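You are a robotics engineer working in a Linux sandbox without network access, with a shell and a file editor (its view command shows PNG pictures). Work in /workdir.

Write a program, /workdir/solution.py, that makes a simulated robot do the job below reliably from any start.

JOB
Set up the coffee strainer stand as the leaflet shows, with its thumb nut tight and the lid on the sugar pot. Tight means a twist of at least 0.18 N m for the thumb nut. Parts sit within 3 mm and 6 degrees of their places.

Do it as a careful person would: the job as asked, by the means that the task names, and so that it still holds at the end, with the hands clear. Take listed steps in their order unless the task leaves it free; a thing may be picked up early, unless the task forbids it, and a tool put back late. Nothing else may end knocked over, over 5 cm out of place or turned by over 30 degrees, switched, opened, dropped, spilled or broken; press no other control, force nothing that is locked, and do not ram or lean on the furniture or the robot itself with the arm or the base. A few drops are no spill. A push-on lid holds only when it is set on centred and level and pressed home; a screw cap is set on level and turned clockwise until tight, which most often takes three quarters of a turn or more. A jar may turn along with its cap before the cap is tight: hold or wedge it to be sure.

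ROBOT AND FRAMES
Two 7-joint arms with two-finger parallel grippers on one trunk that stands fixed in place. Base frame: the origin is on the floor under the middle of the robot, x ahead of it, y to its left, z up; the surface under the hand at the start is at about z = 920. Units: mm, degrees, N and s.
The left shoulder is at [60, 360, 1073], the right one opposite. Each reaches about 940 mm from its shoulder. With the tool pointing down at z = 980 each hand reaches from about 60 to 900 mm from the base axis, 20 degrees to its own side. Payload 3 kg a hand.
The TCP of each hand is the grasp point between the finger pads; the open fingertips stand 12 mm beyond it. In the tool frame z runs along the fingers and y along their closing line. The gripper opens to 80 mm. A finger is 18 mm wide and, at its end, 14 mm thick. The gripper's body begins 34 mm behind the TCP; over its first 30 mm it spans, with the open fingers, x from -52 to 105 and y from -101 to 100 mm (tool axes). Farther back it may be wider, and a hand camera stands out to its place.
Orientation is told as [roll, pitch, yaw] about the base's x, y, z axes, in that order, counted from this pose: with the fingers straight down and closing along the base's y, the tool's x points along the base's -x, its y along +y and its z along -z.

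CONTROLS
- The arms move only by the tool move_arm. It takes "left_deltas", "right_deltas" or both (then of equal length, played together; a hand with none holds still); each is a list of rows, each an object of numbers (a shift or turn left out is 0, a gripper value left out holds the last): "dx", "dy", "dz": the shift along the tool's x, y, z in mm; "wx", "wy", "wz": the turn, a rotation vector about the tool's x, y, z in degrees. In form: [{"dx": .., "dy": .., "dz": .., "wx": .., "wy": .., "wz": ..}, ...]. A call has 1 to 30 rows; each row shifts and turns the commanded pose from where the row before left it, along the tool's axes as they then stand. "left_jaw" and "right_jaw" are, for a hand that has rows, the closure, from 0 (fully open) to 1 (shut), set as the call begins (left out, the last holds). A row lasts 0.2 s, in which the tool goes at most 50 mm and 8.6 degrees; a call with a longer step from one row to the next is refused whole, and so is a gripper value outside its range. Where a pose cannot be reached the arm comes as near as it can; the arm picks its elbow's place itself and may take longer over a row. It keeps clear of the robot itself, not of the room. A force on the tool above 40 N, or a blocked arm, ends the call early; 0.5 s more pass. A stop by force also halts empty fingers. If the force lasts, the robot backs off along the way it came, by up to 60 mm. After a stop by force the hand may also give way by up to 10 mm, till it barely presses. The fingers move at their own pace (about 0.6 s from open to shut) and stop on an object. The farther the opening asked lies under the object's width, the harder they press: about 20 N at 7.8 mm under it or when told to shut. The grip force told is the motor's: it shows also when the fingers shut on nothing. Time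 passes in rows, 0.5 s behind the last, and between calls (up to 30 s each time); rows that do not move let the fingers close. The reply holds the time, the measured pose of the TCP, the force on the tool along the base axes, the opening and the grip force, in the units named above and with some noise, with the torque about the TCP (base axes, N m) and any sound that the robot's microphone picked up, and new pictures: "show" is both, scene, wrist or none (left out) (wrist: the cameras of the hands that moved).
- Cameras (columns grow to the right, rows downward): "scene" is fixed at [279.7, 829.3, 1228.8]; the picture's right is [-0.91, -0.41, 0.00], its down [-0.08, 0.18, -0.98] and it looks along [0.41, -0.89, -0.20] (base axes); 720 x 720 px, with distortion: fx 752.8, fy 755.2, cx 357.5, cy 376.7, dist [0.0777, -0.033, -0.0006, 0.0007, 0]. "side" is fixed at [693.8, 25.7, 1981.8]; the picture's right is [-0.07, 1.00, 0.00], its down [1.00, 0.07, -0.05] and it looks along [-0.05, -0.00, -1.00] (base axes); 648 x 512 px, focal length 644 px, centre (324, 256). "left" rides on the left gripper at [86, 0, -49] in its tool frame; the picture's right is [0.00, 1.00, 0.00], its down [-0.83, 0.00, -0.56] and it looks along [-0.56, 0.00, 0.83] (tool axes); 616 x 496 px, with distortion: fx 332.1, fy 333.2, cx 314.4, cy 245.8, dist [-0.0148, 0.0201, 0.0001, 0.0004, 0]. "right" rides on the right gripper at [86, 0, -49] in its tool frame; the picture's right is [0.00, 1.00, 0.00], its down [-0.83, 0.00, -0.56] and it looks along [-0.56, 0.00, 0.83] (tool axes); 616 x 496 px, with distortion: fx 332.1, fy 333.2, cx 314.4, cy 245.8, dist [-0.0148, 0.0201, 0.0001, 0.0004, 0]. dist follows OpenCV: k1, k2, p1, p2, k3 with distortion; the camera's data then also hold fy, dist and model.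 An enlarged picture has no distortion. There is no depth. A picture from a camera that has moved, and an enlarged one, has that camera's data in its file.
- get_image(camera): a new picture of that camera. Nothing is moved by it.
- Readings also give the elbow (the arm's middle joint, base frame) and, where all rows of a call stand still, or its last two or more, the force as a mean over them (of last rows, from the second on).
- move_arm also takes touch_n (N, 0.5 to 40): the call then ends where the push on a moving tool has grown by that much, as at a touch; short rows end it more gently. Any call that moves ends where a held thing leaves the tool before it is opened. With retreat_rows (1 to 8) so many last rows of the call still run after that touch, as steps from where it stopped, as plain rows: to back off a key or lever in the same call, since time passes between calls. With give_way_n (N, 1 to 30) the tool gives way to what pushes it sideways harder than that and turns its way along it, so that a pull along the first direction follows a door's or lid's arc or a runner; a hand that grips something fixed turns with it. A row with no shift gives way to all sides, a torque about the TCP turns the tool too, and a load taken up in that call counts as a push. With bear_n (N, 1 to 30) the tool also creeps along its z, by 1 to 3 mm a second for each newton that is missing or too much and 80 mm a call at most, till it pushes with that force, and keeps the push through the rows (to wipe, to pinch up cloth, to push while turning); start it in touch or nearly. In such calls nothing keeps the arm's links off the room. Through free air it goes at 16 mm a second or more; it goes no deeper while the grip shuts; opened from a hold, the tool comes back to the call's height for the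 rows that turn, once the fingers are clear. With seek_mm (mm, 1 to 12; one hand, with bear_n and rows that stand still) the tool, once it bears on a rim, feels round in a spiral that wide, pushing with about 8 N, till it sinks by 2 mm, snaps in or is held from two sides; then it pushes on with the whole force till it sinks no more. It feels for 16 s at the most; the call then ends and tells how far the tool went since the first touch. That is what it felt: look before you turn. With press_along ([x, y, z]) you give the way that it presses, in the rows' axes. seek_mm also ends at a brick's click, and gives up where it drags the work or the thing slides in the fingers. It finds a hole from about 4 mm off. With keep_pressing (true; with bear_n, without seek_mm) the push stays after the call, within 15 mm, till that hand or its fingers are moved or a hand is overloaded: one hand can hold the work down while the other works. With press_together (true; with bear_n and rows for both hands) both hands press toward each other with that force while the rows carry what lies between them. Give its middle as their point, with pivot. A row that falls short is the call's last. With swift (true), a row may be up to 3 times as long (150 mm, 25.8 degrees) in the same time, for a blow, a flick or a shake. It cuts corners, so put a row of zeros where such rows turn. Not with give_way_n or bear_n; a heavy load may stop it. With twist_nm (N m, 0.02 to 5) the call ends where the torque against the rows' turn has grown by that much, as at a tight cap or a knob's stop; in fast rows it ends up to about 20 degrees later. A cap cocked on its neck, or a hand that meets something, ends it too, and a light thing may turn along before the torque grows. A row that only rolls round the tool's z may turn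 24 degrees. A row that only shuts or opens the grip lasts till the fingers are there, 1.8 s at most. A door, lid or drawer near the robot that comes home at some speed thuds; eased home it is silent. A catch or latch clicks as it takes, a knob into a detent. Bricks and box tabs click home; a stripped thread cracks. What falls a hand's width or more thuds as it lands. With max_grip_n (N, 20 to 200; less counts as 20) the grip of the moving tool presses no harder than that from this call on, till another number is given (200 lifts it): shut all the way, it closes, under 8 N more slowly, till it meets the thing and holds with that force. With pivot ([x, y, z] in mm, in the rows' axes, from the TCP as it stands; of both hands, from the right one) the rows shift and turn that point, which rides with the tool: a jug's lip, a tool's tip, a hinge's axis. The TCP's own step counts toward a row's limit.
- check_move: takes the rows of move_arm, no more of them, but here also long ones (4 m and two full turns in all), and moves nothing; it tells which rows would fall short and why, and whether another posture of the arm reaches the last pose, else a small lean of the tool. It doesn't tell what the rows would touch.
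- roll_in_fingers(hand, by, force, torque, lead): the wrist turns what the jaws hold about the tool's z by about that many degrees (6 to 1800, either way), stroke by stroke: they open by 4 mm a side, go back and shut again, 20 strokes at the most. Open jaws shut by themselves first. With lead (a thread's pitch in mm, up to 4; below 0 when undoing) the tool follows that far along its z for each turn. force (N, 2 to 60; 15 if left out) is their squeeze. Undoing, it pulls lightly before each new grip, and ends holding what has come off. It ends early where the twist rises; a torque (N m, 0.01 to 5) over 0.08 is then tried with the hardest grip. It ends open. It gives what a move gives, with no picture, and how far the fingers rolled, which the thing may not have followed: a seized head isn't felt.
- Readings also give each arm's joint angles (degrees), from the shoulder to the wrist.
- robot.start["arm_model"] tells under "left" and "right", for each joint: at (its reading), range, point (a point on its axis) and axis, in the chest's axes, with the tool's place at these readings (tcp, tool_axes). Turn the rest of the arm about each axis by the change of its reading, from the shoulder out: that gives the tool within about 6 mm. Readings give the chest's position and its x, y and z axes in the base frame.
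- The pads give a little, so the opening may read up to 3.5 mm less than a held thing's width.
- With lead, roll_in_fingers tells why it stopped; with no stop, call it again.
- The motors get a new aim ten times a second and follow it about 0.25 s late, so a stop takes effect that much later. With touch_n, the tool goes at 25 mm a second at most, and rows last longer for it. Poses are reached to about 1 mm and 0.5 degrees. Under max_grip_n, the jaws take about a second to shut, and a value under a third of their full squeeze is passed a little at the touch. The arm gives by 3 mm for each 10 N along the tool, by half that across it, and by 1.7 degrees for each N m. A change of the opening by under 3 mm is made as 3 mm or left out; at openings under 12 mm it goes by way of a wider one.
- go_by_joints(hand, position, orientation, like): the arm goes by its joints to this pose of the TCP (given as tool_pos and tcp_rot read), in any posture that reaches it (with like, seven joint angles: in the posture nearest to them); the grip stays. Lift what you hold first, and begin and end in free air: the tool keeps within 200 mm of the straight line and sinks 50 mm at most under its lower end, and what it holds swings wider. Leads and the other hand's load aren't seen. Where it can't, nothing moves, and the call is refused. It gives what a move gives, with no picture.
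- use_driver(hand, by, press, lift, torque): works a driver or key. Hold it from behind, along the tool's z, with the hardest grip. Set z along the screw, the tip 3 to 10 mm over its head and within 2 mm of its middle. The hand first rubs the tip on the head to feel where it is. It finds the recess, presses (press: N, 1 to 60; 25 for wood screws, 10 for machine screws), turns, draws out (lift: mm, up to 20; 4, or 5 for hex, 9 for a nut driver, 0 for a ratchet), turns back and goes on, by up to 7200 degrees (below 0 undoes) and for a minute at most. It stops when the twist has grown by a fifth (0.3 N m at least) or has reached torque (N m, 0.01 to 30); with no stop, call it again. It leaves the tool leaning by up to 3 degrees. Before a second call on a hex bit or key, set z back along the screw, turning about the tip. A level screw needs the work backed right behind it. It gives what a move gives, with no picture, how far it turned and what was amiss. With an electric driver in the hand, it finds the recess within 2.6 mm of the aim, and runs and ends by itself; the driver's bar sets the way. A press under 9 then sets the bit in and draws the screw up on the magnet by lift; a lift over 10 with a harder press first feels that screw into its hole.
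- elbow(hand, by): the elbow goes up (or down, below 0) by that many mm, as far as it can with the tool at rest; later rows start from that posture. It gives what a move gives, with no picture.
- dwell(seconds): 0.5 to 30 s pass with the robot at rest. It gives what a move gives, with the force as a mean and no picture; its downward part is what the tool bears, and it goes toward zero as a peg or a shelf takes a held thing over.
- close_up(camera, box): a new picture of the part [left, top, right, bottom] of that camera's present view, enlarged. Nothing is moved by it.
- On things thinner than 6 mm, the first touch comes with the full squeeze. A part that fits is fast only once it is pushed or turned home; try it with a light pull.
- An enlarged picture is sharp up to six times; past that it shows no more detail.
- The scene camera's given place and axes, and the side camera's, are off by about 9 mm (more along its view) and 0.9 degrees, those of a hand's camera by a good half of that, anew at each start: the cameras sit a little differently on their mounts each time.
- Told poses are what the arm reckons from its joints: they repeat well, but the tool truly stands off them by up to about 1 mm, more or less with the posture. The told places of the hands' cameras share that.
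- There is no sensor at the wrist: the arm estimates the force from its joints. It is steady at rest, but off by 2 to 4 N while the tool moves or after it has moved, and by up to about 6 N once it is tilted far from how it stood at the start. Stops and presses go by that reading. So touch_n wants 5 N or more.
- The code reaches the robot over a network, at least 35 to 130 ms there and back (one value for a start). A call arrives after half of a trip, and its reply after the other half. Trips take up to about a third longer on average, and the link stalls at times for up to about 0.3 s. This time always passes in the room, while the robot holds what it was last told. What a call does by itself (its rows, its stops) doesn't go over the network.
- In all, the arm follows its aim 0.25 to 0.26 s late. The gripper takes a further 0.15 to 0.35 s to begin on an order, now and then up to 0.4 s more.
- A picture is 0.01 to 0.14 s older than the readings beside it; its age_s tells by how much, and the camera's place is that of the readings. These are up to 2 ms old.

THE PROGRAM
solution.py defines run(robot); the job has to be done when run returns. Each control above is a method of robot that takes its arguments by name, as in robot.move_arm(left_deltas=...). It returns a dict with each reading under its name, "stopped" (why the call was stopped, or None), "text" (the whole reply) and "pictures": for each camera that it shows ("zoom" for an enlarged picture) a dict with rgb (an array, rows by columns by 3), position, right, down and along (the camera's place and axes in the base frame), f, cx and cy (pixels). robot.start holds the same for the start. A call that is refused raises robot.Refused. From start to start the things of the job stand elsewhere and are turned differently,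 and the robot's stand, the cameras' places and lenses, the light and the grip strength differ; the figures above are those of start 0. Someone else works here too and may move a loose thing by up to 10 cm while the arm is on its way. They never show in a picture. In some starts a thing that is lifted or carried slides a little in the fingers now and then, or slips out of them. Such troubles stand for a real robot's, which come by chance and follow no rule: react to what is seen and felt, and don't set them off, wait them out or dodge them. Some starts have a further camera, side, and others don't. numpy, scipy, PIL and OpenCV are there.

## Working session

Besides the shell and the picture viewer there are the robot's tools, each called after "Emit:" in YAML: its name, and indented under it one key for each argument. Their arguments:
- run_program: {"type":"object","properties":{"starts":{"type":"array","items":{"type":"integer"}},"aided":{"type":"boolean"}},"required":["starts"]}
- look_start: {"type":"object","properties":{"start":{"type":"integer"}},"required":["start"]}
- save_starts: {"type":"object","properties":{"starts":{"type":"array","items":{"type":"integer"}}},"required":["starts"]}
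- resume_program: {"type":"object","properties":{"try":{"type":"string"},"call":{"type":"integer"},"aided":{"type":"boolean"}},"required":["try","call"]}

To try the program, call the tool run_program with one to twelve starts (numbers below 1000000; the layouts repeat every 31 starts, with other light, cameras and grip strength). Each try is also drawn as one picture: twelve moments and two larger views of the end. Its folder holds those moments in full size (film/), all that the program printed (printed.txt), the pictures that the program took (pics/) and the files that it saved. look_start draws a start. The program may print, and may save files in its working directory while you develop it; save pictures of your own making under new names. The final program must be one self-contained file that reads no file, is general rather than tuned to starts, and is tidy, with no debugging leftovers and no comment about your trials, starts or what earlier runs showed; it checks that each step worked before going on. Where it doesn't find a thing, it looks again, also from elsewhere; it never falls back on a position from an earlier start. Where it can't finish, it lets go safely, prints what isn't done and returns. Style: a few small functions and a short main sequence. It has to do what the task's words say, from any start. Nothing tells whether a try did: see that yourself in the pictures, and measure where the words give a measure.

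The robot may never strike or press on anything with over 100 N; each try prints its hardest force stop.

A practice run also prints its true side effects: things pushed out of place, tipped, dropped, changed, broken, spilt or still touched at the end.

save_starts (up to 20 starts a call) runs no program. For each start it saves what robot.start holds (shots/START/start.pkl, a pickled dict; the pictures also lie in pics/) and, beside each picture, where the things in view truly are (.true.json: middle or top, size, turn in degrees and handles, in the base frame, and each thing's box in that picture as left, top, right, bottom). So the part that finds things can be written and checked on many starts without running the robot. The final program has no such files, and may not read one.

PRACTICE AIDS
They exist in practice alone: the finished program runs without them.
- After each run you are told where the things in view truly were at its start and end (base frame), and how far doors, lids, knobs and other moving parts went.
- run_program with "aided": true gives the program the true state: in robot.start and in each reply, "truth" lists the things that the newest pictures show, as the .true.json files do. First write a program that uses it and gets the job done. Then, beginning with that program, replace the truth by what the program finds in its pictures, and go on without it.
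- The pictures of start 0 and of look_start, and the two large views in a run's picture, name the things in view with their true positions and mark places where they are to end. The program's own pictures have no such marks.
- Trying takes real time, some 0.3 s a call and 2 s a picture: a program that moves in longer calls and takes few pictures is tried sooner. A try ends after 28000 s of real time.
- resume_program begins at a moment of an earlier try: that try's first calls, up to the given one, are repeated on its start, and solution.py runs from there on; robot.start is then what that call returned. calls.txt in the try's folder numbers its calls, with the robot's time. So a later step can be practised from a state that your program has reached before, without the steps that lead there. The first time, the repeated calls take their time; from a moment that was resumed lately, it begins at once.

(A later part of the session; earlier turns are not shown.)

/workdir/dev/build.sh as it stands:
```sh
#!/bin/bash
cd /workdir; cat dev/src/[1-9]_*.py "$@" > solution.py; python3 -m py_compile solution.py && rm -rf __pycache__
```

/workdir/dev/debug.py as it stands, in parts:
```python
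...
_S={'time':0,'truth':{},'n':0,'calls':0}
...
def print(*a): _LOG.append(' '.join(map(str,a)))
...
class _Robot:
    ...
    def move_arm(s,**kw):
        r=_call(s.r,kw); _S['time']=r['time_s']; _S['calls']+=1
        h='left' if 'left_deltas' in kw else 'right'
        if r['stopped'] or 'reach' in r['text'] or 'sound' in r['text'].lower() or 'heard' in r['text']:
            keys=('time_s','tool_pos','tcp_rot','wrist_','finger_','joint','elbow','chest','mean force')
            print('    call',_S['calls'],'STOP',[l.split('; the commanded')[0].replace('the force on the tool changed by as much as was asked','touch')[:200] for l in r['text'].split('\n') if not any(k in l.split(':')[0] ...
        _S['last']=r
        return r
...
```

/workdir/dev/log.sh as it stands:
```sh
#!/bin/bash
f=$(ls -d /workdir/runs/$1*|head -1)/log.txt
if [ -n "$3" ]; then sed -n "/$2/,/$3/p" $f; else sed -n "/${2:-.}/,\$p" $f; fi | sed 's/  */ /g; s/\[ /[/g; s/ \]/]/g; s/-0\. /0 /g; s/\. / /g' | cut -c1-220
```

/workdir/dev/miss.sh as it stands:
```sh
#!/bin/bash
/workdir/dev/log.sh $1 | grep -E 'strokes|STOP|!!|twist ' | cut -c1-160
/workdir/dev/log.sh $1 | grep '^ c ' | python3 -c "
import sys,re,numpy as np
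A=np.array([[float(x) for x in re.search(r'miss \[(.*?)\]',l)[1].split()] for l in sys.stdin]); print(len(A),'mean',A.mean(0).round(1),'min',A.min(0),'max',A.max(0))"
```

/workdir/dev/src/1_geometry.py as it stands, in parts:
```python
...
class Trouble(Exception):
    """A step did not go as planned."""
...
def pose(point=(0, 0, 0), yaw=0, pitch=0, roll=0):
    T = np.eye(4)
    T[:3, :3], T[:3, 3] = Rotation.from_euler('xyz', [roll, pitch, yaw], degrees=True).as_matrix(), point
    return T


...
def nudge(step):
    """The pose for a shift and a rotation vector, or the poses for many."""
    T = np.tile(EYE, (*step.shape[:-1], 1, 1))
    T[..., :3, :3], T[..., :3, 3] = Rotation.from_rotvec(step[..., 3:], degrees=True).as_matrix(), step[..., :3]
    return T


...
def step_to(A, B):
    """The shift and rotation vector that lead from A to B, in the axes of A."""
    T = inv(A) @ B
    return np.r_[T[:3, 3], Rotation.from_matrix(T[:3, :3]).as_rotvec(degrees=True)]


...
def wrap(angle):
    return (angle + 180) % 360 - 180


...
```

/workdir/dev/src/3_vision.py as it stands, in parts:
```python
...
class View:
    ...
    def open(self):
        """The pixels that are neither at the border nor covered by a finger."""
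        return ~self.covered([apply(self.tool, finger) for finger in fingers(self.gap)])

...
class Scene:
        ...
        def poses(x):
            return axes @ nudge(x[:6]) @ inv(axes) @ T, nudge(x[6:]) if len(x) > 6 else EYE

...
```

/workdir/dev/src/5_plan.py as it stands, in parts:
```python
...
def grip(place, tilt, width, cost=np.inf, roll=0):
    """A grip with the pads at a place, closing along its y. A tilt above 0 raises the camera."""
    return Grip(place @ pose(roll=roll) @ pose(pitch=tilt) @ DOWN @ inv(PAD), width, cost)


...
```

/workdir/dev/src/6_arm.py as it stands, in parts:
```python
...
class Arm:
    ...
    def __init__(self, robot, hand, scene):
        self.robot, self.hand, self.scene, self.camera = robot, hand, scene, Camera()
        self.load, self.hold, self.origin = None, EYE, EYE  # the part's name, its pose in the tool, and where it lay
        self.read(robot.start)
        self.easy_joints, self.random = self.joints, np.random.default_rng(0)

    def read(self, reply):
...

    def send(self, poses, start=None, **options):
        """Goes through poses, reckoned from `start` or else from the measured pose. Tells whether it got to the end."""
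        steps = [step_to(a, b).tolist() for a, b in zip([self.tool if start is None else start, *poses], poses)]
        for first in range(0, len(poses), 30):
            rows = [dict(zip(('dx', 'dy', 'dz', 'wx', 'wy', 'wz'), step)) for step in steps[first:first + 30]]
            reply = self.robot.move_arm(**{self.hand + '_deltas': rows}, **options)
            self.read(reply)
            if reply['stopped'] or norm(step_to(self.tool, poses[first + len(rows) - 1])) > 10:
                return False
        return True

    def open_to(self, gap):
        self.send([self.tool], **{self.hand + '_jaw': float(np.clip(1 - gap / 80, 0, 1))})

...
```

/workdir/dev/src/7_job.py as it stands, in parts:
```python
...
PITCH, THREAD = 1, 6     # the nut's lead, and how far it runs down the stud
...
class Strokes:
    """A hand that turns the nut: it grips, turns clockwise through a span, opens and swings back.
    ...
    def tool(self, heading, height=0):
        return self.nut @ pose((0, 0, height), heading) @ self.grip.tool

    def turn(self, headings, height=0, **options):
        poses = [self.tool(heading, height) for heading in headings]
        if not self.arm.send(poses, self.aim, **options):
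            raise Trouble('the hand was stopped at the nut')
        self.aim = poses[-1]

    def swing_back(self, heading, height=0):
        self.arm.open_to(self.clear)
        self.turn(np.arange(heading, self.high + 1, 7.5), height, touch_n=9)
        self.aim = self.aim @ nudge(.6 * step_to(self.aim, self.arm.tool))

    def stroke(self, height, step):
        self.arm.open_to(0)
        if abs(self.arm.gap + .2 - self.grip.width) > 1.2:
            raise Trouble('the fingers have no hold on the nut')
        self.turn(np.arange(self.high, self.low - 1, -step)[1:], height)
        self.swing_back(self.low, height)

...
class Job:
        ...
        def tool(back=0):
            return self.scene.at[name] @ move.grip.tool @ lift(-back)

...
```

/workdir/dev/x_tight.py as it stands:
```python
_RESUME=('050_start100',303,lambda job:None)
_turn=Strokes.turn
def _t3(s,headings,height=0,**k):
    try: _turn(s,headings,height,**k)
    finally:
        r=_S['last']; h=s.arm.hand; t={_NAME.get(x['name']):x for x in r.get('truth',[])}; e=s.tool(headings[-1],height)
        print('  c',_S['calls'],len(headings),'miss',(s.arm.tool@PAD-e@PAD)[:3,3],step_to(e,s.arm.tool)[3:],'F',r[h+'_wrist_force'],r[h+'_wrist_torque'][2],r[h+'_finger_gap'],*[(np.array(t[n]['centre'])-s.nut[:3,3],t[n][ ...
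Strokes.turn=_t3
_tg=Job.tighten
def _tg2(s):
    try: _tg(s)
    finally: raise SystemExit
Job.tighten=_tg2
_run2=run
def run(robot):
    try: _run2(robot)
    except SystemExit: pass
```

```bash
cd /workdir; cp -r dev/src dev/src_v5; python3 - <<'EOF'
import re
p='dev/src/4_arm.py'; s=open(p).read()
a=s.index('    def send(self'); b=s.index('    def open_to')
s=s[:a]+'''    def row(self, tool):
        """The row that leads on to a pose. Shifts count in tenths of a mm, so each row makes up for the last."""
        step = step_to(self.ordered, tool)
        step[:3] = step[:3].round(1)
        self.ordered = self.ordered @ nudge(step)
        return dict(zip(('dx', 'dy', 'dz', 'wx', 'wy', 'wz'), step.tolist()))

    def send(self, poses, start=None, **options):
        """Goes through poses, reckoned from `start` or else from the measured pose. Tells whether it got to the end."""
        self.ordered = self.tool if start is None else start
        for first in range(0, len(poses), 30):
            rows = [self.row(tool) for tool in poses[first:first + 30]]
            reply = self.robot.move_arm(**{self.hand + '_deltas': rows}, **options)
            self.read(reply)
            if reply['stopped'] or norm(step_to(self.tool, self.ordered)) > 10:
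                return False
        return True

'''+s[b:]
s=s.replace("        self.easy_joints, self.random = self.joints, np.random.default_rng(0)\n","        self.ordered, self.easy_joints, self.random = self.tool, self.joints, np.random.default_rng(0)\n")
open(p,'w').write(s)
p='dev/src/6_arm.py'; s=open(p).read()
s=s.replace('''        poses = [self.tool(heading, height) for heading in headings]
        if not self.arm.send(poses, self.aim, **options):
            raise Trouble('the hand was stopped at the nut')
        self.aim = poses[-1]
''','''        if not self.arm.send([self.tool(heading, height) for heading in headings], self.aim, **options):
            raise Trouble('the hand was stopped at the nut')
        self.aim = self.arm.ordered
''')
open(p,'w').write(s)
EOF
grep -n "class Strokes" dev/src/*; grep -n "\.ordered" dev/src/*; dev/build.sh dev/debug.py dev/x_tight.py
```

```text
dev/src/7_job.py:29:class Strokes:Traceback (most recent call last):
  File "<stdin>", line 3, in <module>
ValueError: substring not found
```

Emit:
resume_program:
  try: "050_start100"
  call: 303
  aided: true

```text
start 100: the program ran to its end; ended at 917 s after 188 calls; force stops 0; side effects: none; picture: runs/054_start100/film.png
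truly, at the start (base frame, mm): soapstone base middle [722.0, 11.0, 934.0], turned -83.0 degrees; square post middle [564.0, 23.0, 931.0], turned 75.0 degrees; enamel mug middle [526.0, 346.0, 949.0], turned -113.0 degrees; sugar pot middle [557.0, -295.0, 943.0], turned 144.0 degrees; sugar pot lid middle [438.0, -101.0, 934.0], turned -65.0 degrees; ring arm middle [641.0, 244.0, 927.0], turned -165.0 degrees; coffee strainer middle [694.0, -217.0, 970.0], turned -54.0 degrees; thumb nut middle [461.0, 37.0, 928.0], turned -118.0 degrees; drip beaker middle [673.0, -189.0, 955.0], turned -94.0 degrees
truly, at the end (base frame, mm): soapstone base middle [722.0, 11.0, 934.0], turned -83.0 degrees; square post middle [764.0, 56.0, 1019.0], turned -85.0 degrees; enamel mug middle [688.0, 59.0, 972.0], turned 116.0 degrees; sugar pot middle [714.0, -51.0, 966.0], turned 75.0 degrees; sugar pot lid middle [713.0, -51.0, 996.0], turned 47.0 degrees; ring arm middle [717.0, 53.0, 1090.0], turned -86.0 degrees; coffee strainer middle [694.0, -217.0, 970.0], turned -54.0 degrees; thumb nut middle [764.0, 56.0, 1105.0], turned 47.0 degrees; drip beaker middle [673.0, -189.0, 955.0], turned -94.0 degrees; coffee stand leaflet middle [944.0, 60.0, 1053.0], turned -84.0 degrees

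twist 0.31
post [0,0,0] t0 | mug [-1,0,0] t0 y-1 | pot [1,0,0] t0 | lid [0,-1,0] t0 | ring [-2,0,0] t0 y-3 | nut [0,0,0] t0 | stra [228,-32,-106] t0 y29 cpu 3 s, 3 pictures
```

```bash
cd /workdir; python3 - <<'EOF'
import re
p='dev/src/6_arm.py'; s=open(p).read()
a=s.index('    def send(self'); b=s.index('    def open_to')
s=s[:a]+'''    def row(self, tool):
        """The row that leads on to a pose. Shifts count in tenths of a mm, so each row makes up for the last."""
        step = step_to(self.ordered, tool)
        step[:3] = step[:3].round(1)
        self.ordered = self.ordered @ nudge(step)
        return dict(zip(('dx', 'dy', 'dz', 'wx', 'wy', 'wz'), step.tolist()))

    def send(self, poses, start=None, **options):
        """Goes through poses, reckoned from `start` or else from the measured pose. Tells whether it got to the end."""
        self.ordered = self.tool if start is None else start
        for first in range(0, len(poses), 30):
            rows = [self.row(tool) for tool in poses[first:first + 30]]
            reply = self.robot.move_arm(**{self.hand + '_deltas': rows}, **options)
            self.read(reply)
            if reply['stopped'] or norm(step_to(self.tool, self.ordered)) > 10:
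                return False
        return True

'''+s[b:]
o="        self.easy_joints, self.random = self.joints, np.random.default_rng(0)\n"; assert o in s
s=s.replace(o,"        self.ordered, self.easy_joints, self.random = self.tool, self.joints, np.random.default_rng(0)\n")
open(p,'w').write(s)
p='dev/src/7_job.py'; s=open(p).read()
o='''        poses = [self.tool(heading, height) for heading in headings]
        if not self.arm.send(poses, self.aim, **options):
            raise Trouble('the hand was stopped at the nut')
        self.aim = poses[-1]
'''; assert o in s
s=s.replace(o,'''        if not self.arm.send([self.tool(heading, height) for heading in headings], self.aim, **options):
            raise Trouble('the hand was stopped at the nut')
        self.aim = self.arm.ordered
''')
open(p,'w').write(s)
EOF
grep -n "\.ordered" dev/src/*; dev/build.sh dev/debug.py dev/x_tight.py
```

```text
dev/src/6_arm.py:10:        self.ordered, self.easy_joints, self.random = self.tool, self.joints, np.random.default_rng(0)
dev/src/6_arm.py:26:        step = step_to(self.ordered, tool)
dev/src/6_arm.py:28:        self.ordered = self.ordered @ nudge(step)
dev/src/6_arm.py:33:        self.ordered = self.tool if start is None else start
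dev/src/6_arm.py:38:            if reply['stopped'] or norm(step_to(self.tool, self.ordered)) > 10:
dev/src/7_job.py:47:        self.aim = self.arm.ordered
```

Emit:
resume_program:
  try: "050_start100"
  call: 303
  aided: true

```text
start 100: the program ran to its end; ended at 916 s after 188 calls; force stops 0; side effects: none; picture: runs/055_start100/film.png
truly, at the start (base frame, mm): soapstone base middle [722.0, 11.0, 934.0], turned -83.0 degrees; square post middle [564.0, 23.0, 931.0], turned 75.0 degrees; enamel mug middle [526.0, 346.0, 949.0], turned -113.0 degrees; sugar pot middle [557.0, -295.0, 943.0], turned 144.0 degrees; sugar pot lid middle [438.0, -101.0, 934.0], turned -65.0 degrees; ring arm middle [641.0, 244.0, 927.0], turned -165.0 degrees; coffee strainer middle [694.0, -217.0, 970.0], turned -54.0 degrees; thumb nut middle [461.0, 37.0, 928.0], turned -118.0 degrees; drip beaker middle [673.0, -189.0, 955.0], turned -94.0 degrees
truly, at the end (base frame, mm): soapstone base middle [722.0, 11.0, 934.0], turned -83.0 degrees; square post middle [764.0, 56.0, 1019.0], turned -83.0 degrees; enamel mug middle [688.0, 59.0, 972.0], turned 116.0 degrees; sugar pot middle [714.0, -51.0, 966.0], turned 75.0 degrees; sugar pot lid middle [713.0, -51.0, 996.0], turned 47.0 degrees; ring arm middle [717.0, 52.0, 1090.0], turned -85.0 degrees; coffee strainer middle [694.0, -217.0, 970.0], turned -54.0 degrees; thumb nut middle [764.0, 56.0, 1105.0], turned 48.0 degrees; drip beaker middle [673.0, -189.0, 955.0], turned -94.0 degrees; coffee stand leaflet middle [944.0, 60.0, 1053.0], turned -84.0 degrees

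twist 0.32
post [0,0,0] t0 | mug [-1,0,0] t0 y-1 | pot [1,0,0] t0 | lid [0,-1,0] t0 | ring [-1,0,0] t0 y-2 | nut [0,0,0] t0 | stra [228,-32,-106] t0 y29 cpu 3 s, 3 pictures
```

```bash
cd /workdir; dev/miss.sh 055; sed -i "1s/.*/_RESUME=('050_start102',375,lambda job:None)/" dev/x_tight.py; dev/build.sh dev/debug.py dev/x_tight.py
```

```text
 strokes left [-360 -15 0.] (270, 120)
 twist 0.322 48.0
The nut withstands a twist of 0.32 N m.
114 mean [-0.   0.1  0.1] min [-0.8 -1.2 -1.2] max [1.1 0.9 0.7]
```

Emit:
resume_program:
  try: "050_start102"
  call: 375
  aided: true

```text
start 102: the program ran to its end; ended at 1264 s after 284 calls; force stops 0; side effects: none; picture: runs/056_start102/film.png
truly, at the start (base frame, mm): soapstone base middle [704.0, 33.0, 934.0], turned -92.0 degrees; square post middle [598.0, 54.0, 931.0], turned 87.0 degrees; enamel mug middle [465.0, 296.0, 949.0], turned 105.0 degrees; sugar pot middle [552.0, -187.0, 943.0], turned 166.0 degrees; sugar pot lid middle [486.0, -17.0, 934.0], turned -75.0 degrees; ring arm middle [613.0, 267.0, 927.0], turned -145.0 degrees; coffee strainer middle [696.0, -200.0, 970.0], turned -77.0 degrees; thumb nut middle [457.0, 118.0, 928.0], turned 22.0 degrees; drip beaker middle [689.0, -166.0, 955.0], turned -117.0 degrees; coffee stand leaflet middle [963.0, -16.0, 1053.0], turned -90.0 degrees
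truly, at the end (base frame, mm): soapstone base middle [704.0, 32.0, 934.0], turned -92.0 degrees; square post middle [753.0, 71.0, 1019.0], turned -93.0 degrees; enamel mug middle [679.0, 85.0, 972.0], turned 107.0 degrees; sugar pot middle [687.0, -27.0, 966.0], turned -121.0 degrees; sugar pot lid middle [687.0, -26.0, 996.0], turned 29.0 degrees; ring arm middle [706.0, 74.0, 1090.0], turned -94.0 degrees; coffee strainer middle [696.0, -200.0, 970.0], turned -77.0 degrees; thumb nut middle [752.0, 71.0, 1105.0], turned 147.0 degrees; coffee stand leaflet middle [963.0, -16.0, 1053.0], turned -90.0 degrees; drip beaker middle [689.0, -166.0, 955.0], turned -117.0 degrees

twist 0.23
post [-1,1,0] t0 | mug [-1,1,0] t0 y-1 | pot [0,0,0] t0 | lid [-1,0,0] t0 | ring [-2,1,0] t0 y-2 | nut [-1,0,0] t0 | stra [238,24,-106] t0 y15 cpu 4 s, 3 pictures
```

```bash
cd /workdir; dev/miss.sh 056; sed -i "1s/.*/_RESUME=('050_start110',292,lambda job:None)/" dev/x_tight.py; dev/build.sh dev/debug.py dev/x_tight.py
```

```text
 strokes left [-360 -15 0.] (270, 120)
 twist 0.201 152.0
 twist 0.231 147.0
The nut withstands a twist of 0.23 N m.
188 mean [0.1 0.  0.1] min [-1.2 -1.4 -0.9] max [1.  1.1 1. ]
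```

Emit:
resume_program:
  try: "050_start110"
  call: 292
  aided: true

```text
start 110: the program ran to its end; ended at 1140 s after 357 calls; force stops 0; side effects: none; picture: runs/057_start110/film.png
truly, at the start (base frame, mm): soapstone base middle [749.0, 86.0, 934.0], turned -85.0 degrees; square post middle [599.0, 112.0, 931.0], turned 91.0 degrees; enamel mug middle [644.0, 284.0, 949.0], turned -27.0 degrees; sugar pot middle [508.0, -90.0, 943.0], turned 86.0 degrees; sugar pot lid middle [782.0, -290.0, 934.0], turned 41.0 degrees; ring arm middle [799.0, 299.0, 927.0], turned 161.0 degrees; coffee strainer middle [684.0, -125.0, 970.0], turned -40.0 degrees; thumb nut middle [551.0, -4.0, 928.0], turned 71.0 degrees; drip beaker middle [657.0, -103.0, 955.0], turned -80.0 degrees
truly, at the end (base frame, mm): soapstone base middle [749.0, 86.0, 934.0], turned -86.0 degrees; square post middle [793.0, 129.0, 1019.0], turned -87.0 degrees; enamel mug middle [718.0, 134.0, 972.0], turned 115.0 degrees; sugar pot middle [739.0, 25.0, 966.0], turned -90.0 degrees; sugar pot lid middle [739.0, 24.0, 996.0], turned 106.0 degrees; ring arm middle [746.0, 127.0, 1090.0], turned -87.0 degrees; coffee strainer middle [684.0, -125.0, 970.0], turned -40.0 degrees; thumb nut middle [793.0, 129.0, 1105.0], turned 10.0 degrees; drip beaker middle [657.0, -103.0, 955.0], turned -80.0 degrees; coffee stand leaflet middle [1008.0, 20.0, 1053.0], turned -87.0 degrees

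twist 0.25
post [0,0,0] t0 | mug [1,0,0] t0 y1 | pot [0,1,0] t0 | lid [1,1,0] t0 | ring [-1,0,0] t0 y-1 | nut [0,0,0] t0 | stra [211,-56,-106] t0 y46 cpu 3 s, 3 pictures
```

```bash
cd /workdir; dev/miss.sh 057
```

```text
 strokes left [0 25 0.] (165, 60)
 twist 0.214 16.0
 twist 0.254 10.0
The nut withstands a twist of 0.25 N m.
210 mean [0.1 0.  0. ] min [-0.9 -1.1 -1.4] max [1.  0.9 1.6]
```

```bash
cd /workdir; cat dev/x_tw.py | head -60; for r in 055 056 057; do dev/log.sh $r | grep -E '^ c [0-9]+ (16|20|40|8) |twist' | sed -E 's/miss.*F \[[^]]*\]//; s/\(array\(\[[^]]*\]\),//' | tail -42 | awk '{printf "%s %s %s | ", $3,$4,$6} END{print ""}'; done
```

```text
def _exp(job):
    arm=job.eyes.arms['left']; eyes=job.eyes; send=Arm.send
    def sd(s,poses,**k):
        for i in range(0,len(poses),2):
            ok=send(s,poses[i:i+2],**k); _b.print(s.corner(s.tool).round().astype(int).tolist(),np.round(s.joints).astype(int).tolist(),'' if ok else 'SHORT %.0f'%norm(step_to(s.tool,poses[i:i+2][-1])),'%.2f'%posture(s.hand,s.tool)[0])
        return True
    Arm.send=sd
    arm.look_round(arm.viewpoints(apply(eyes.scene.at['base'], np.array([-10, 0, 70])),300),3)
    raise SystemExit
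_RESUME=('031_start54',175,_exp)
16 0.3 -29.0) | 16 0.07 -149.0) | 16 0.16 92.0) | 16 0.1 -28.0) | 16 0.19 -147.0) | 16 0.19 94.0) | 16 0.01 -26.0) | 16 0.13 -145.0) | 16 0.14 97.0) | 16 0.03 -21.0) | 16 0.12 -137.0) | 16 0.18 103.0) | 16 0.27 -16.0) | 16 0.22 -136.0) | 16 0.05 105.0) | 16 0.17 -15.0) | 16 0.17 -135.0) | 16 0.16 106.0) | 16 0.29 59.0) | 16 0.43 58.0) | 40 0.21 57.0) | 40 0.42 55.0) | 40 0.56 53.0) | 40 0.53 52.0) | 40 0.58 50.0) | 40 0.57 49.0) | 48.0   | withstands a of | 
16 -0.04 71.0) | 16 -0.02 -46.0) | 16 -0.04 -166.0) | 16 0.08 75.0) | 16 0.08 -45.0) | 16 -0.07 -164.0) | 16 -0.07 76.0) | 16 0.02 -44.0) | 16 -0.11 -163.0) | 16 0.05 77.0) | 16 -0.13 -43.0) | 16 0.05 -163.0) | 16 -0.07 77.0) | 16 0.08 -43.0) | 16 0.06 -163.0) | 16 0.05 76.0) | 16 -0.06 -44.0) | 16 -0.07 -163.0) | 16 0.09 161.0) | 16 -0.13 159.0) | 40 0.04 159.0) | 40 -0.01 158.0) | 40 0.07 157.0) | 40 -0.05 156.0) | 40 0.03 155.0) | 40 0.09 154.0) | 152.0   | 40 0.0 151.0) | 40 0.16 150.0) | 40 0.05 150.0) | 40 0.16 149.0) | 40 0.07 148.0) | 40 0.0 148.0) | 147.0   | withstands a of | 
8 -0.01 1.0) | 8 -0.15 -58.0) | 8 -0.17 -119.0) | 8 -0.14 -178.0) | 8 -0.03 122.0) | 8 -0.08 62.0) | 8 0.0 2.0) | 8 0.04 -58.0) | 8 -0.18 -118.0) | 8 0.04 -178.0) | 8 -0.09 122.0) | 8 -0.04 62.0) | 8 0.05 25.0) | 8 -0.01 24.0) | 8 -0.08 24.0) | 20 -0.1 23.0) | 20 -0.1 23.0) | 20 -0.05 22.0) | 20 -0.12 21.0) | 20 -0.04 21.0) | 20 0.0 21.0) | 20 0.09 20.0) | 20 -0.08 19.0) | 20 -0.1 19.0) | 20 0.02 18.0) | 20 0.08 18.0) | 20 0.14 18.0) | 16.0   | 20 0.09 15.0) | 20 -0.05 15.0) | 20 0.16 14.0) | 20 0.03 14.0) | 20 0.02 14.0) | 20 0.02 13.0) | 20 -0.1 13.0) | 20 0.18 13.0) | 20 0.06 12.0) | 20 0.23 12.0) | 20 -0.04 11.0) | 20 0.06 11.0) | 10.0   | withstands a of | 
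```

```bash
cd /workdir; grep -H -E '^ +twist ' runs/0{2,3,4,5}*/log.txt 2>/dev/null | sed 's#runs/##; s#/log.txt: *twist##' | awk '{a[$1]=a[$1]" "$2"@"$3} END{for(k in a) print k a[k]}' | sort | column -c 200; cat dev/src/5_plan.py | sed -n 1,36p
```

```text
# ---------------------------------------------------------------- choosing grips

Grip = namedtuple('Grip', 'tool width cost')  # the tool's pose in the part's frame; the cost of seating the part by it
Part = namedtuple('Part', 'support seat depth catch play grips rests')
Move = namedtuple('Move', 'hand grip goal final cost')
TILTS, HEADINGS = (0, 15, 25, 35, 45, -15, -30), range(0, 360, 15)
STANDOFF = 75


def grip(place, tilt, width, cost=np.inf, roll=0):
    """A grip with the pads at a place, closing along its y. A tilt above 0 raises the camera."""
    return Grip(place @ pose(roll=roll) @ pose(pitch=tilt) @ DOWN @ inv(PAD), width, cost)


def lean(tilt):
    """Upright hands are best, and a raised camera is better than a lowered one."""
    return (tilt / (60 if tilt > 0 else 18)) ** 2


def above(level, tilt):
    """The height of the pads' middle at which the fingertips just clear a level."""
    return level + 2.5 + 8 * np.cos(np.radians(tilt)) + 9.5 * abs(np.sin(np.radians(tilt)))


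def round_grips(level, width, headings=(0,)):
    """Grips across an upright round part, with the fingertips above a level."""
    return [grip(pose((0, 0, above(level, tilt)), yaw), tilt, width, lean(tilt))
            for yaw, tilt in product(headings, TILTS)]


def righting_grips(middle, reach, width, headings=(0,)):
    """Grips across a fallen round part, up to `reach` from its middle toward the end that the hand is at."""
    return [grip(pose((0, 0, middle + reach * np.cos(np.radians(tilt))), yaw), side * tilt, width)
            for yaw, side, tilt in product(headings, (1, -1), (45, 60, 75, 90, 105, 120, 135, 165))]

bash: column: command not found
```

```bash
cd /workdir; grep -H -E '^ +twist ' runs/0{2,3,4,5}*/log.txt 2>/dev/null | sed 's#runs/##; s#/log.txt: *twist##; s/_start/_/' | awk '{a[$1]=a[$1]" "$2} END{for(k in a) print k a[k]}' | sort | paste -sd'|' ; for r in 055 056 057; do dev/log.sh $r | grep -E '^ c [0-9]+ 3 ' | sed -E 's/miss.*F \[[^]]*\]//; s/\(array\(\[[^]]*\]\),//' | awk '{printf "%s ", $4} END{print ""}'; done
```

```text
024_36 [-0.06,|024_38 [0.02,|024_42 [0.0,|024_43 [0.19,|025_39 [0.24,|025_40 [0.2,|025_41 [0.2,|025_47 [0.14, [0.09, [0.17, [0.1, [0.09,|029_47 0.192 0.189 0.137 0.188 0.186 0.211 0.223|030_44 0.378|030_45 0.403|030_46 0.354|030_48 0.253|030_49 0.323|030_59 0.275|031_52 0.098 0.058 0.043 0.305|031_53 0.309|037_54 0.386|037_56 0.262|037_57 0.328|037_60 0.424|037_61 0.384|037_62 0.307|037_63 0.338|038_58 0.319|038_64 0.358|038_65 0.280|038_66 0.342|038_67 0.324|038_68 0.300|039_69 0.337|039_70 0.464|039_71 0.351|039_72 0.343|039_73 0.432|039_74 0.243|039_75 0.236|039_76 0.167 0.257|039_78 0.367|040_79 0.343|040_80 0.326|040_81 0.304|040_82 0.418|040_83 0.449|040_84 0.242|040_85 0.492|040_86 0.423|040_87 0.572|040_88 0.234|040_89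 0.255|040_90 0.534|041_88 0.239|041_91 0.396|041_92 0.187 0.370|041_93 0.382|041_94 0.295|041_95 0.293|041_96 0.462|041_97 0.206|041_98 0.311|041_99 0.365|047_91 0.274|050_103 0.193 0.281|050_105 0.239|050_108 0.308|050_109 0.467|052_100 0.331|054_100 0.311|055_100 0.322|056_102 0.201 0.231|057_110 0.214 0.254
0.02 0.24 0.3 0.25 0.26 0.06 0.12 0.05 0.35 0.32 0.13 0.5 0.39 0.12 0.23 0.15 0.16 0.09 0.38 0.4 0.54 0.51 0.44 0.25 0.13 0.22 0.25 0.06 0.25 0.36 -0.06 -0.09 -0.07 0.02 -0.05 -0.04 0.02 0.0 -0.07 0.12 -0.06 0.07 0.05 -0.04 0.01 0.09 0.11 0.12 0.02 0.09 0.14 0.11 0.14 0.07 0.26 -0.12 0.07 0.07 0.27 0.21 
0.0 0.01 -0.01 0.21 0.19 0.15 0.13 0.1 0.05 0.01 -0.1 -0.17 -0.1 0.13 0.15 0.08 0.07 0.14 0.06 -0.05 -0.04 -0.1 -0.05 0.16 0.23 0.2 0.1 0.09 0.05 0.11 0.11 0.1 0.13 0.08 0.01 0.01 0.05 0.1 0.07 0.02 0.15 0.1 0.01 0.05 0.03 0.07 0.08 0.01 0.0 -0.02 -0.03 -0.06 -0.16 -0.12 -0.13 -0.14 -0.19 -0.1 -0.07 -0.03 0.24 0.13 0.0 0.04 0.08 0.2 0.13 0.17 0.17 0.12 0.16 0.03 -0.03 -0.05 -0.04 0.08 0.04 0.01 0.04 -0.06 -0.01 -0.05 -0.09 -0.08 -0.07 0.06 0.17 0.21 0.08 -0.04 -0.12 -0.13 -0.09 -0.04 -0.09 -0.1 -0.06 -0.05 -0.09 -0.06 -0.02 0.01 -0.05 -0.07 -0.04 -0.04 -0.13 -0.19 -0.13 -0.13 -0.01 -0.04 -0.16 -0.12 -0.13 -0.11 -0.15 -0.15 -0.08 -0.07 
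-0.15 -0.13 -0.11 -0.06 -0.13 0.08 0.1 0.12 0.16 -0.01 0.13 -0.05 -0.04 0.02 0.19 0.16 0.21 0.21 0.07 -0.01 -0.01 -0.21 0.02 -0.15 -0.11 -0.04 -0.08 -0.06 -0.16 -0.18 -0.15 -0.06 -0.09 0.05 0.02 -0.09 -0.02 0.11 -0.11 -0.06 0.19 0.07 -0.09 -0.12 -0.11 0.04 0.13 0.2 0.2 0.21 0.03 0.19 0.11 -0.04 -0.14 0.02 0.19 0.26 0.2 0.01 -0.06 -0.2 -0.26 -0.02 0.05 -0.19 -0.02 0.03 -0.07 0.03 -0.02 -0.05 -0.15 -0.08 -0.19 0.06 -0.23 0.01 -0.08 -0.08 
```

```bash
cd /workdir; cat > dev/x_probe.py <<'EOF'
_RESUME=('050_start102',375,lambda job:None)
def _yaw():
    t={_NAME.get(x['name']):x for x in _S['last'].get('truth',[])}
    return [t[n]['yaw'] for n in ('nut','post') if n in t]
def _rd(s):
    a=s.arm
    for turned in np.arange(0, s.rise / PITCH + .5, s.span / 360):
        s.stroke(max(0, s.rise - turned * PITCH), 7.5)
    print('P after run down',_yaw())
    def rest(n):
        out=[]
        for _ in range(n): a.send([a.tool]); out.append(a.torque[2])
        return out
    print('P rest',rest(12))
    for rep in range(3):
        for d in range(18,48,3):
            a.open_to(0); t0=a.torque[2]
            s.turn(s.high-np.arange(3,d+1,3))
            t1=[a.torque[2]]+rest(2); g=a.gap; f=_S['last'][a.hand+'_finger_force']
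            a.open_to(s.clear); t2=[a.torque[2]]+rest(2)
            print('P',d,'drop %.2f'%(np.mean(t1[1:])-np.mean(t2)),t0,t1,t2,g,f,_yaw())
            s.swing_back(s.high-d)
    print('P text',_S['last']['text'])
    raise SystemExit
Strokes.run_down=_rd
_run2=run
def run(robot):
    try: _run2(robot)
    except SystemExit: pass
EOF
dev/build.sh dev/debug.py dev/x_probe.py
```

```text
(no output)
```

Emit:
resume_program:
  try: "050_start102"
  call: 375
  aided: true

```text
start 102: the program ran to its end; ended at 1231 s after 365 calls; force stops 0; side effects: none; picture: runs/058_start102/film.png
truly, at the start (base frame, mm): soapstone base middle [704.0, 33.0, 934.0], turned -92.0 degrees; square post middle [598.0, 54.0, 931.0], turned 87.0 degrees; enamel mug middle [465.0, 296.0, 949.0], turned 105.0 degrees; sugar pot middle [552.0, -187.0, 943.0], turned 166.0 degrees; sugar pot lid middle [486.0, -17.0, 934.0], turned -75.0 degrees; ring arm middle [613.0, 267.0, 927.0], turned -145.0 degrees; coffee strainer middle [696.0, -200.0, 970.0], turned -77.0 degrees; thumb nut middle [457.0, 118.0, 928.0], turned 22.0 degrees; drip beaker middle [689.0, -166.0, 955.0], turned -117.0 degrees; coffee stand leaflet middle [963.0, -16.0, 1053.0], turned -90.0 degrees
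truly, at the end (base frame, mm): soapstone base middle [704.0, 32.0, 934.0], turned -92.0 degrees; square post middle [753.0, 71.0, 1019.0], turned -93.0 degrees; enamel mug middle [679.0, 85.0, 972.0], turned 107.0 degrees; sugar pot middle [687.0, -27.0, 966.0], turned -121.0 degrees; sugar pot lid middle [687.0, -26.0, 996.0], turned 29.0 degrees; ring arm middle [706.0, 74.0, 1090.0], turned -94.0 degrees; coffee strainer middle [696.0, -200.0, 970.0], turned -77.0 degrees; thumb nut middle [752.0, 71.0, 1105.0], turned 152.0 degrees; coffee stand leaflet middle [963.0, -16.0, 1053.0], turned -90.0 degrees; drip beaker middle [689.0, -166.0, 955.0], turned -117.0 degrees

 cpu 2 s, 0 pictures
```

```bash
cd /workdir; dev/log.sh 058 'P after' | head -70
```

```text
P after run down [160.0, -93.0]
P rest [-0.06, -0.07, -0.07, -0.05, -0.06, -0.05, -0.05, -0.06, -0.06, -0.07, -0.05, -0.06]
P 18 drop 0.12 -0.05 [0.17, 0.16, 0.15] [0.04, 0.03, 0.03] 26.2 23.9 [159.0, -93.0]
P 21 drop 0.06 -0.11 [0.04, 0.0, 0.0] [-0.06, -0.06, -0.06] 26.2 24.3 [159.0, -93.0]
P 24 drop 0.07 -0.18 [0.04, 0.04, 0.03] [-0.04, -0.04, -0.03] 26.2 24.4 [159.0, -93.0]
P 27 drop 0.06 -0.14 [-0.13, -0.14, -0.15] [-0.21, -0.21, -0.21] 26.2 24.3 [159.0, -93.0]
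P 30 drop 0.03 0.0 [0.04, 0.02, 0.01] [-0.02, -0.01, 0.0] 26.2 24.0 [159.0, -93.0]
P 33 drop -0.01 0.03 [0.0, 0.0, 0.0] [0.0, 0.01, 0.01] 25.9 24.0 [158.0, -93.0]
P 36 drop 0.10 -0.06 [0.12, 0.12, 0.11] [0.03, 0.01, 0.01] 25.6 23.9 [158.0, -93.0]
P 39 drop 0.18 -0.02 [0.16, 0.12, 0.11] [-0.07, -0.07, -0.07] 25.6 24.0 [158.0, -93.0]
P 42 drop 0.18 -0.01 [0.17, 0.11, 0.09] [-0.08, -0.09, -0.08] 25.9 24.3 [157.0, -93.0]
P 45 drop 0.15 -0.05 [0.17, 0.12, 0.1] [-0.04, -0.04, -0.04] 25.9 24.5 [156.0, -93.0]
P 18 drop 0.16 0.02 [0.17, 0.14, 0.11] [-0.04, -0.02, -0.04] 26.2 24.0 [156.0, -93.0]
P 21 drop 0.14 0.08 [0.04, -0.01, -0.03] [-0.17, -0.15, -0.16] 26.2 23.7 [155.0, -93.0]
P 24 drop 0.14 -0.09 [0.1, 0.08, 0.07] [-0.07, -0.07, -0.06] 26.2 24.2 [155.0, -93.0]
P 27 drop 0.11 -0.12 [0.04, 0.02, 0.02] [-0.09, -0.1, -0.09] 26.2 23.8 [155.0, -93.0]
P 30 drop 0.07 0.03 [-0.08, -0.08, -0.07] [-0.13, -0.14, -0.16] 26.2 23.8 [155.0, -93.0]
P 33 drop 0.05 0.03 [0.03, 0.05, 0.03] [-0.02, 0.0, -0.02] 26.2 23.7 [155.0, -93.0]
P 36 drop -0.01 0.06 [-0.07, -0.08, -0.08] [-0.08, -0.07, -0.07] 25.9 24.2 [156.0, -91.0]
P 39 drop 0.05 -0.01 [0.09, 0.11, 0.12] [0.06, 0.07, 0.07] 25.6 24.0 [154.0, -93.0]
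P 42 drop 0.18 0.03 [0.21, 0.16, 0.14] [-0.03, -0.02, -0.03] 25.6 23.4 [154.0, -93.0]
P 45 drop 0.22 -0.13 [0.2, 0.15, 0.12] [-0.07, -0.09, -0.09] 25.9 24.0 [153.0, -93.0]
P 18 drop 0.19 -0.04 [0.2, 0.16, 0.12] [-0.06, -0.05, -0.05] 25.9 24.1 [153.0, -93.0]
P 21 drop 0.14 -0.04 [0.25, 0.2, 0.2] [0.05, 0.06, 0.06] 26.2 23.8 [152.0, -94.0]
P 24 drop 0.14 0.12 [0.25, 0.23, 0.21] [0.08, 0.08, 0.09] 26.2 23.6 [152.0, -93.0]
P 27 drop 0.15 0.07 [0.24, 0.23, 0.22] [0.09, 0.09, 0.06] 26.2 24.1 [152.0, -94.0]
P 30 drop 0.12 -0.01 [0.05, 0.04, 0.04] [-0.07, -0.08, -0.08] 26.2 23.7 [152.0, -93.0]
P 33 drop 0.02 -0.08 [-0.12, -0.1, -0.08] [-0.11, -0.11, -0.11] 26.2 24.0 [152.0, -93.0]
P 36 drop 0.03 -0.06 [-0.13, -0.15, -0.14] [-0.18, -0.17, -0.18] 26.2 24.2 [152.0, -93.0]
P 39 drop -0.00 0.02 [-0.14, -0.13, -0.13] [-0.12, -0.14, -0.12] 25.9 23.8 [152.0, -93.0]
P 42 drop 0.05 -0.08 [-0.03, -0.02, -0.03] [-0.06, -0.08, -0.08] 25.6 24.2 [152.0, -93.0]
P 45 drop 0.12 -0.08 [0.1, 0.08, 0.05] [-0.05, -0.05, -0.07] 25.6 23.8 [152.0, -93.0]
P text time_s: 1230.7
left_tool_pos: [750.1, 68.1, 1115.3]
left_tcp_rot: [0.2, -14.8, 29.7]
left_wrist_force: [1.0, -0.1, -0.4]
left_wrist_torque: [-0.08, -0.07, -0.1]
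left_finger_gap: 40.6
left_finger_force: 0.1
left_joint angles: [11.7, 34.2, 21.1, 67.6, -25.5, 73.6, 64.3]
left_elbow: [290.2, 282.0, 1291.0]
right_tool_pos: [421.4, -450.1, 1261.0]
right_tcp_rot: [-0.1, 0.1, 0.2]
right_wrist_force: [0.6, -1.6, -0.6]
right_wrist_torque: [0.09, -0.02, 0.12]
right_finger_gap: 79.7
right_finger_force: 0.0
right_joint angles: [-48.2, -36.3, 23.4, 121.6, 13.5, 92.3, -28.6]
right_elbow: [-0.0, -243.9, 1372.0]
left joints allow a turn about the tool's z of: [280.0, -60.0]
chest position: [0.0, 0.2, 1072.8]
chest axes: [[1.0, 0.0, 0.0], [0.0, 1.0, -0.0001], [0.0, 0.0001, 1.0]]
```

```bash
cd /workdir; cat > dev/x_probe.py <<'EOF'
_RESUME=('050_start102',375,lambda job:None)
def _yaw():
    t={_NAME.get(x['name']):x for x in _S['last'].get('truth',[])}
    return [t[n]['yaw'] for n in ('nut','post','ring arm') if n in t]+[t[n]['tilt'] for n in ('ring arm',) if n in t]
def _rd(s):
    a=s.arm
    for turned in np.arange(0, s.rise / PITCH + .5, s.span / 360)[:17]:
        s.stroke(max(0, s.rise - turned * PITCH), 7.5)
    a.open_to(0); s.turn(s.high-np.arange(7.5,98,7.5)); s.swing_back(s.high-97.5)
    print('P after run down',_yaw(),[x for x in _S['last']['truth'] if 'nut' in x['name']])
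    def probe(h0,h1):
        a.open_to(0); s.turn([h1]); t1=a.torque[2]; g=a.gap; y=_yaw(); a.open_to(s.grip.width+5)
        print('P',h1-s.high,'drop %.2f'%(t1-a.torque[2]),g,y,_yaw()[:2])
    for h in range(0,90,5): probe(s.high-h,s.high-h-5)
    s.swing_back(s.high-90)
    for _ in range(6): s.stroke(0,3); print('P slow',_yaw())
    for k in range(14):
        a.open_to(s.clear); s.turn(np.arange(s.high,s.low-1,-7.5)); s.aim = s.aim @ nudge(.6 * step_to(s.aim, a.tool)); y=_yaw()[0]
        a.open_to(0); s.turn(np.arange(s.low,s.high+1,3)[1:]); t1=a.torque[2]; a.open_to(s.clear)
        print('P undo',_yaw(),'drop %.2f'%(t1-a.torque[2]))
        if abs(wrap(_yaw()[0]-y))>30: break
    raise SystemExit
Strokes.run_down=_rd
_run2=run
def run(robot):
    try: _run2(robot)
    except SystemExit: pass
EOF
dev/build.sh dev/debug.py dev/x_probe.py
```

```text
(no output)
```

Emit:
resume_program:
  try: "050_start102"
  call: 375
  aided: true

```text
start 102: the program ran to its end; ended at 1069 s after 173 calls; force stops 0; side effects: none; picture: runs/059_start102/film.png
truly, at the start (base frame, mm): soapstone base middle [704.0, 33.0, 934.0], turned -92.0 degrees; square post middle [598.0, 54.0, 931.0], turned 87.0 degrees; enamel mug middle [465.0, 296.0, 949.0], turned 105.0 degrees; sugar pot middle [552.0, -187.0, 943.0], turned 166.0 degrees; sugar pot lid middle [486.0, -17.0, 934.0], turned -75.0 degrees; ring arm middle [613.0, 267.0, 927.0], turned -145.0 degrees; coffee strainer middle [696.0, -200.0, 970.0], turned -77.0 degrees; thumb nut middle [457.0, 118.0, 928.0], turned 22.0 degrees; drip beaker middle [689.0, -166.0, 955.0], turned -117.0 degrees; coffee stand leaflet middle [963.0, -16.0, 1053.0], turned -90.0 degrees
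truly, at the end (base frame, mm): soapstone base middle [704.0, 32.0, 934.0], turned -92.0 degrees; square post middle [752.0, 71.0, 1019.0], turned -90.0 degrees; enamel mug middle [679.0, 85.0, 972.0], turned 107.0 degrees; sugar pot middle [687.0, -27.0, 966.0], turned -121.0 degrees; sugar pot lid middle [687.0, -26.0, 996.0], turned 29.0 degrees; ring arm middle [706.0, 71.0, 1090.0], turned -91.0 degrees; coffee strainer middle [696.0, -200.0, 970.0], turned -77.0 degrees; thumb nut middle [752.0, 71.0, 1105.0], turned -167.0 degrees; coffee stand leaflet middle [963.0, -16.0, 1053.0], turned -90.0 degrees; drip beaker middle [689.0, -166.0, 955.0], turned -117.0 degrees

 cpu 2 s, 0 pictures
```

```bash
cd /workdir; dev/log.sh 059 'P after' | head -70
```

```text
P after run down [-141.0, -93.0, -93.0, 0] [{'name': 'thumb nut', 'centre': [752.0, 71.0, 1105.0], 'size': [27.0, 27.0, 16.0], 'yaw': -141.0, 'tilt': 0, 'foot_top_z': [1097.0, 1113.0]}]
P -5 drop 0.03 25.9 [-143.0, -93.0, -94.0, 0] [-143.0, -93.0]
P -10 drop 0.01 25.6 [-147.0, -93.0, -94.0, 0] [-147.0, -93.0]
P -15 drop 0.04 25.6 [-152.0, -93.0, -94.0, 0] [-152.0, -93.0]
P -20 drop 0.00 25.6 [-157.0, -93.0, -94.0, 0] [-157.0, -93.0]
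P -25 drop 0.00 25.6 [-162.0, -93.0, -94.0, 0] [-161.0, -93.0]
P -30 drop 0.04 25.6 [-166.0, -93.0, -94.0, 0] [-166.0, -93.0]
P -35 drop 0.04 25.6 [-171.0, -93.0, -94.0, 0] [-170.0, -93.0]
P -40 drop 0.05 25.6 [-175.0, -93.0, -94.0, 0] [-175.0, -93.0]
P -45 drop 0.06 25.6 [-180.0, -93.0, -94.0, 0] [-180.0, -93.0]
P -50 drop 0.10 25.6 [176.0, -93.0, -94.0, 1] [176.0, -93.0]
P -55 drop 0.21 25.6 [171.0, -94.0, -94.0, 0] [172.0, -93.0]
P -60 drop 0.26 25.6 [167.0, -94.0, -94.0, 0] [168.0, -93.0]
P -65 drop 0.22 25.9 [165.0, -94.0, -95.0, 0] [166.0, -93.0]
P -70 drop 0.22 26.2 [165.0, -94.0, -94.0, 0] [166.0, -93.0]
P -75 drop 0.14 26.2 [165.0, -94.0, -94.0, 1] [165.0, -93.0]
P -80 drop 0.10 26.2 [165.0, -93.0, -94.0, 1] [165.0, -93.0]
P -85 drop 0.01 25.9 [165.0, -93.0, -94.0, 1] [165.0, -93.0]
P -90 drop 0.14 25.9 [165.0, -93.0, -94.0, 1] [165.0, -93.0]
P slow [161.0, -93.0, -94.0, 0]
P slow [161.0, -93.0, -94.0, 0]
P slow [159.0, -93.0, -94.0, 0]
P slow [158.0, -93.0, -94.0, 0]
P slow [157.0, -93.0, -94.0, 0]
P slow [157.0, -93.0, -94.0, 0]
P undo [162.0, -90.0, -91.0, 0] drop -0.28
P undo [-167.0, -90.0, -91.0, 0] drop -0.05
```

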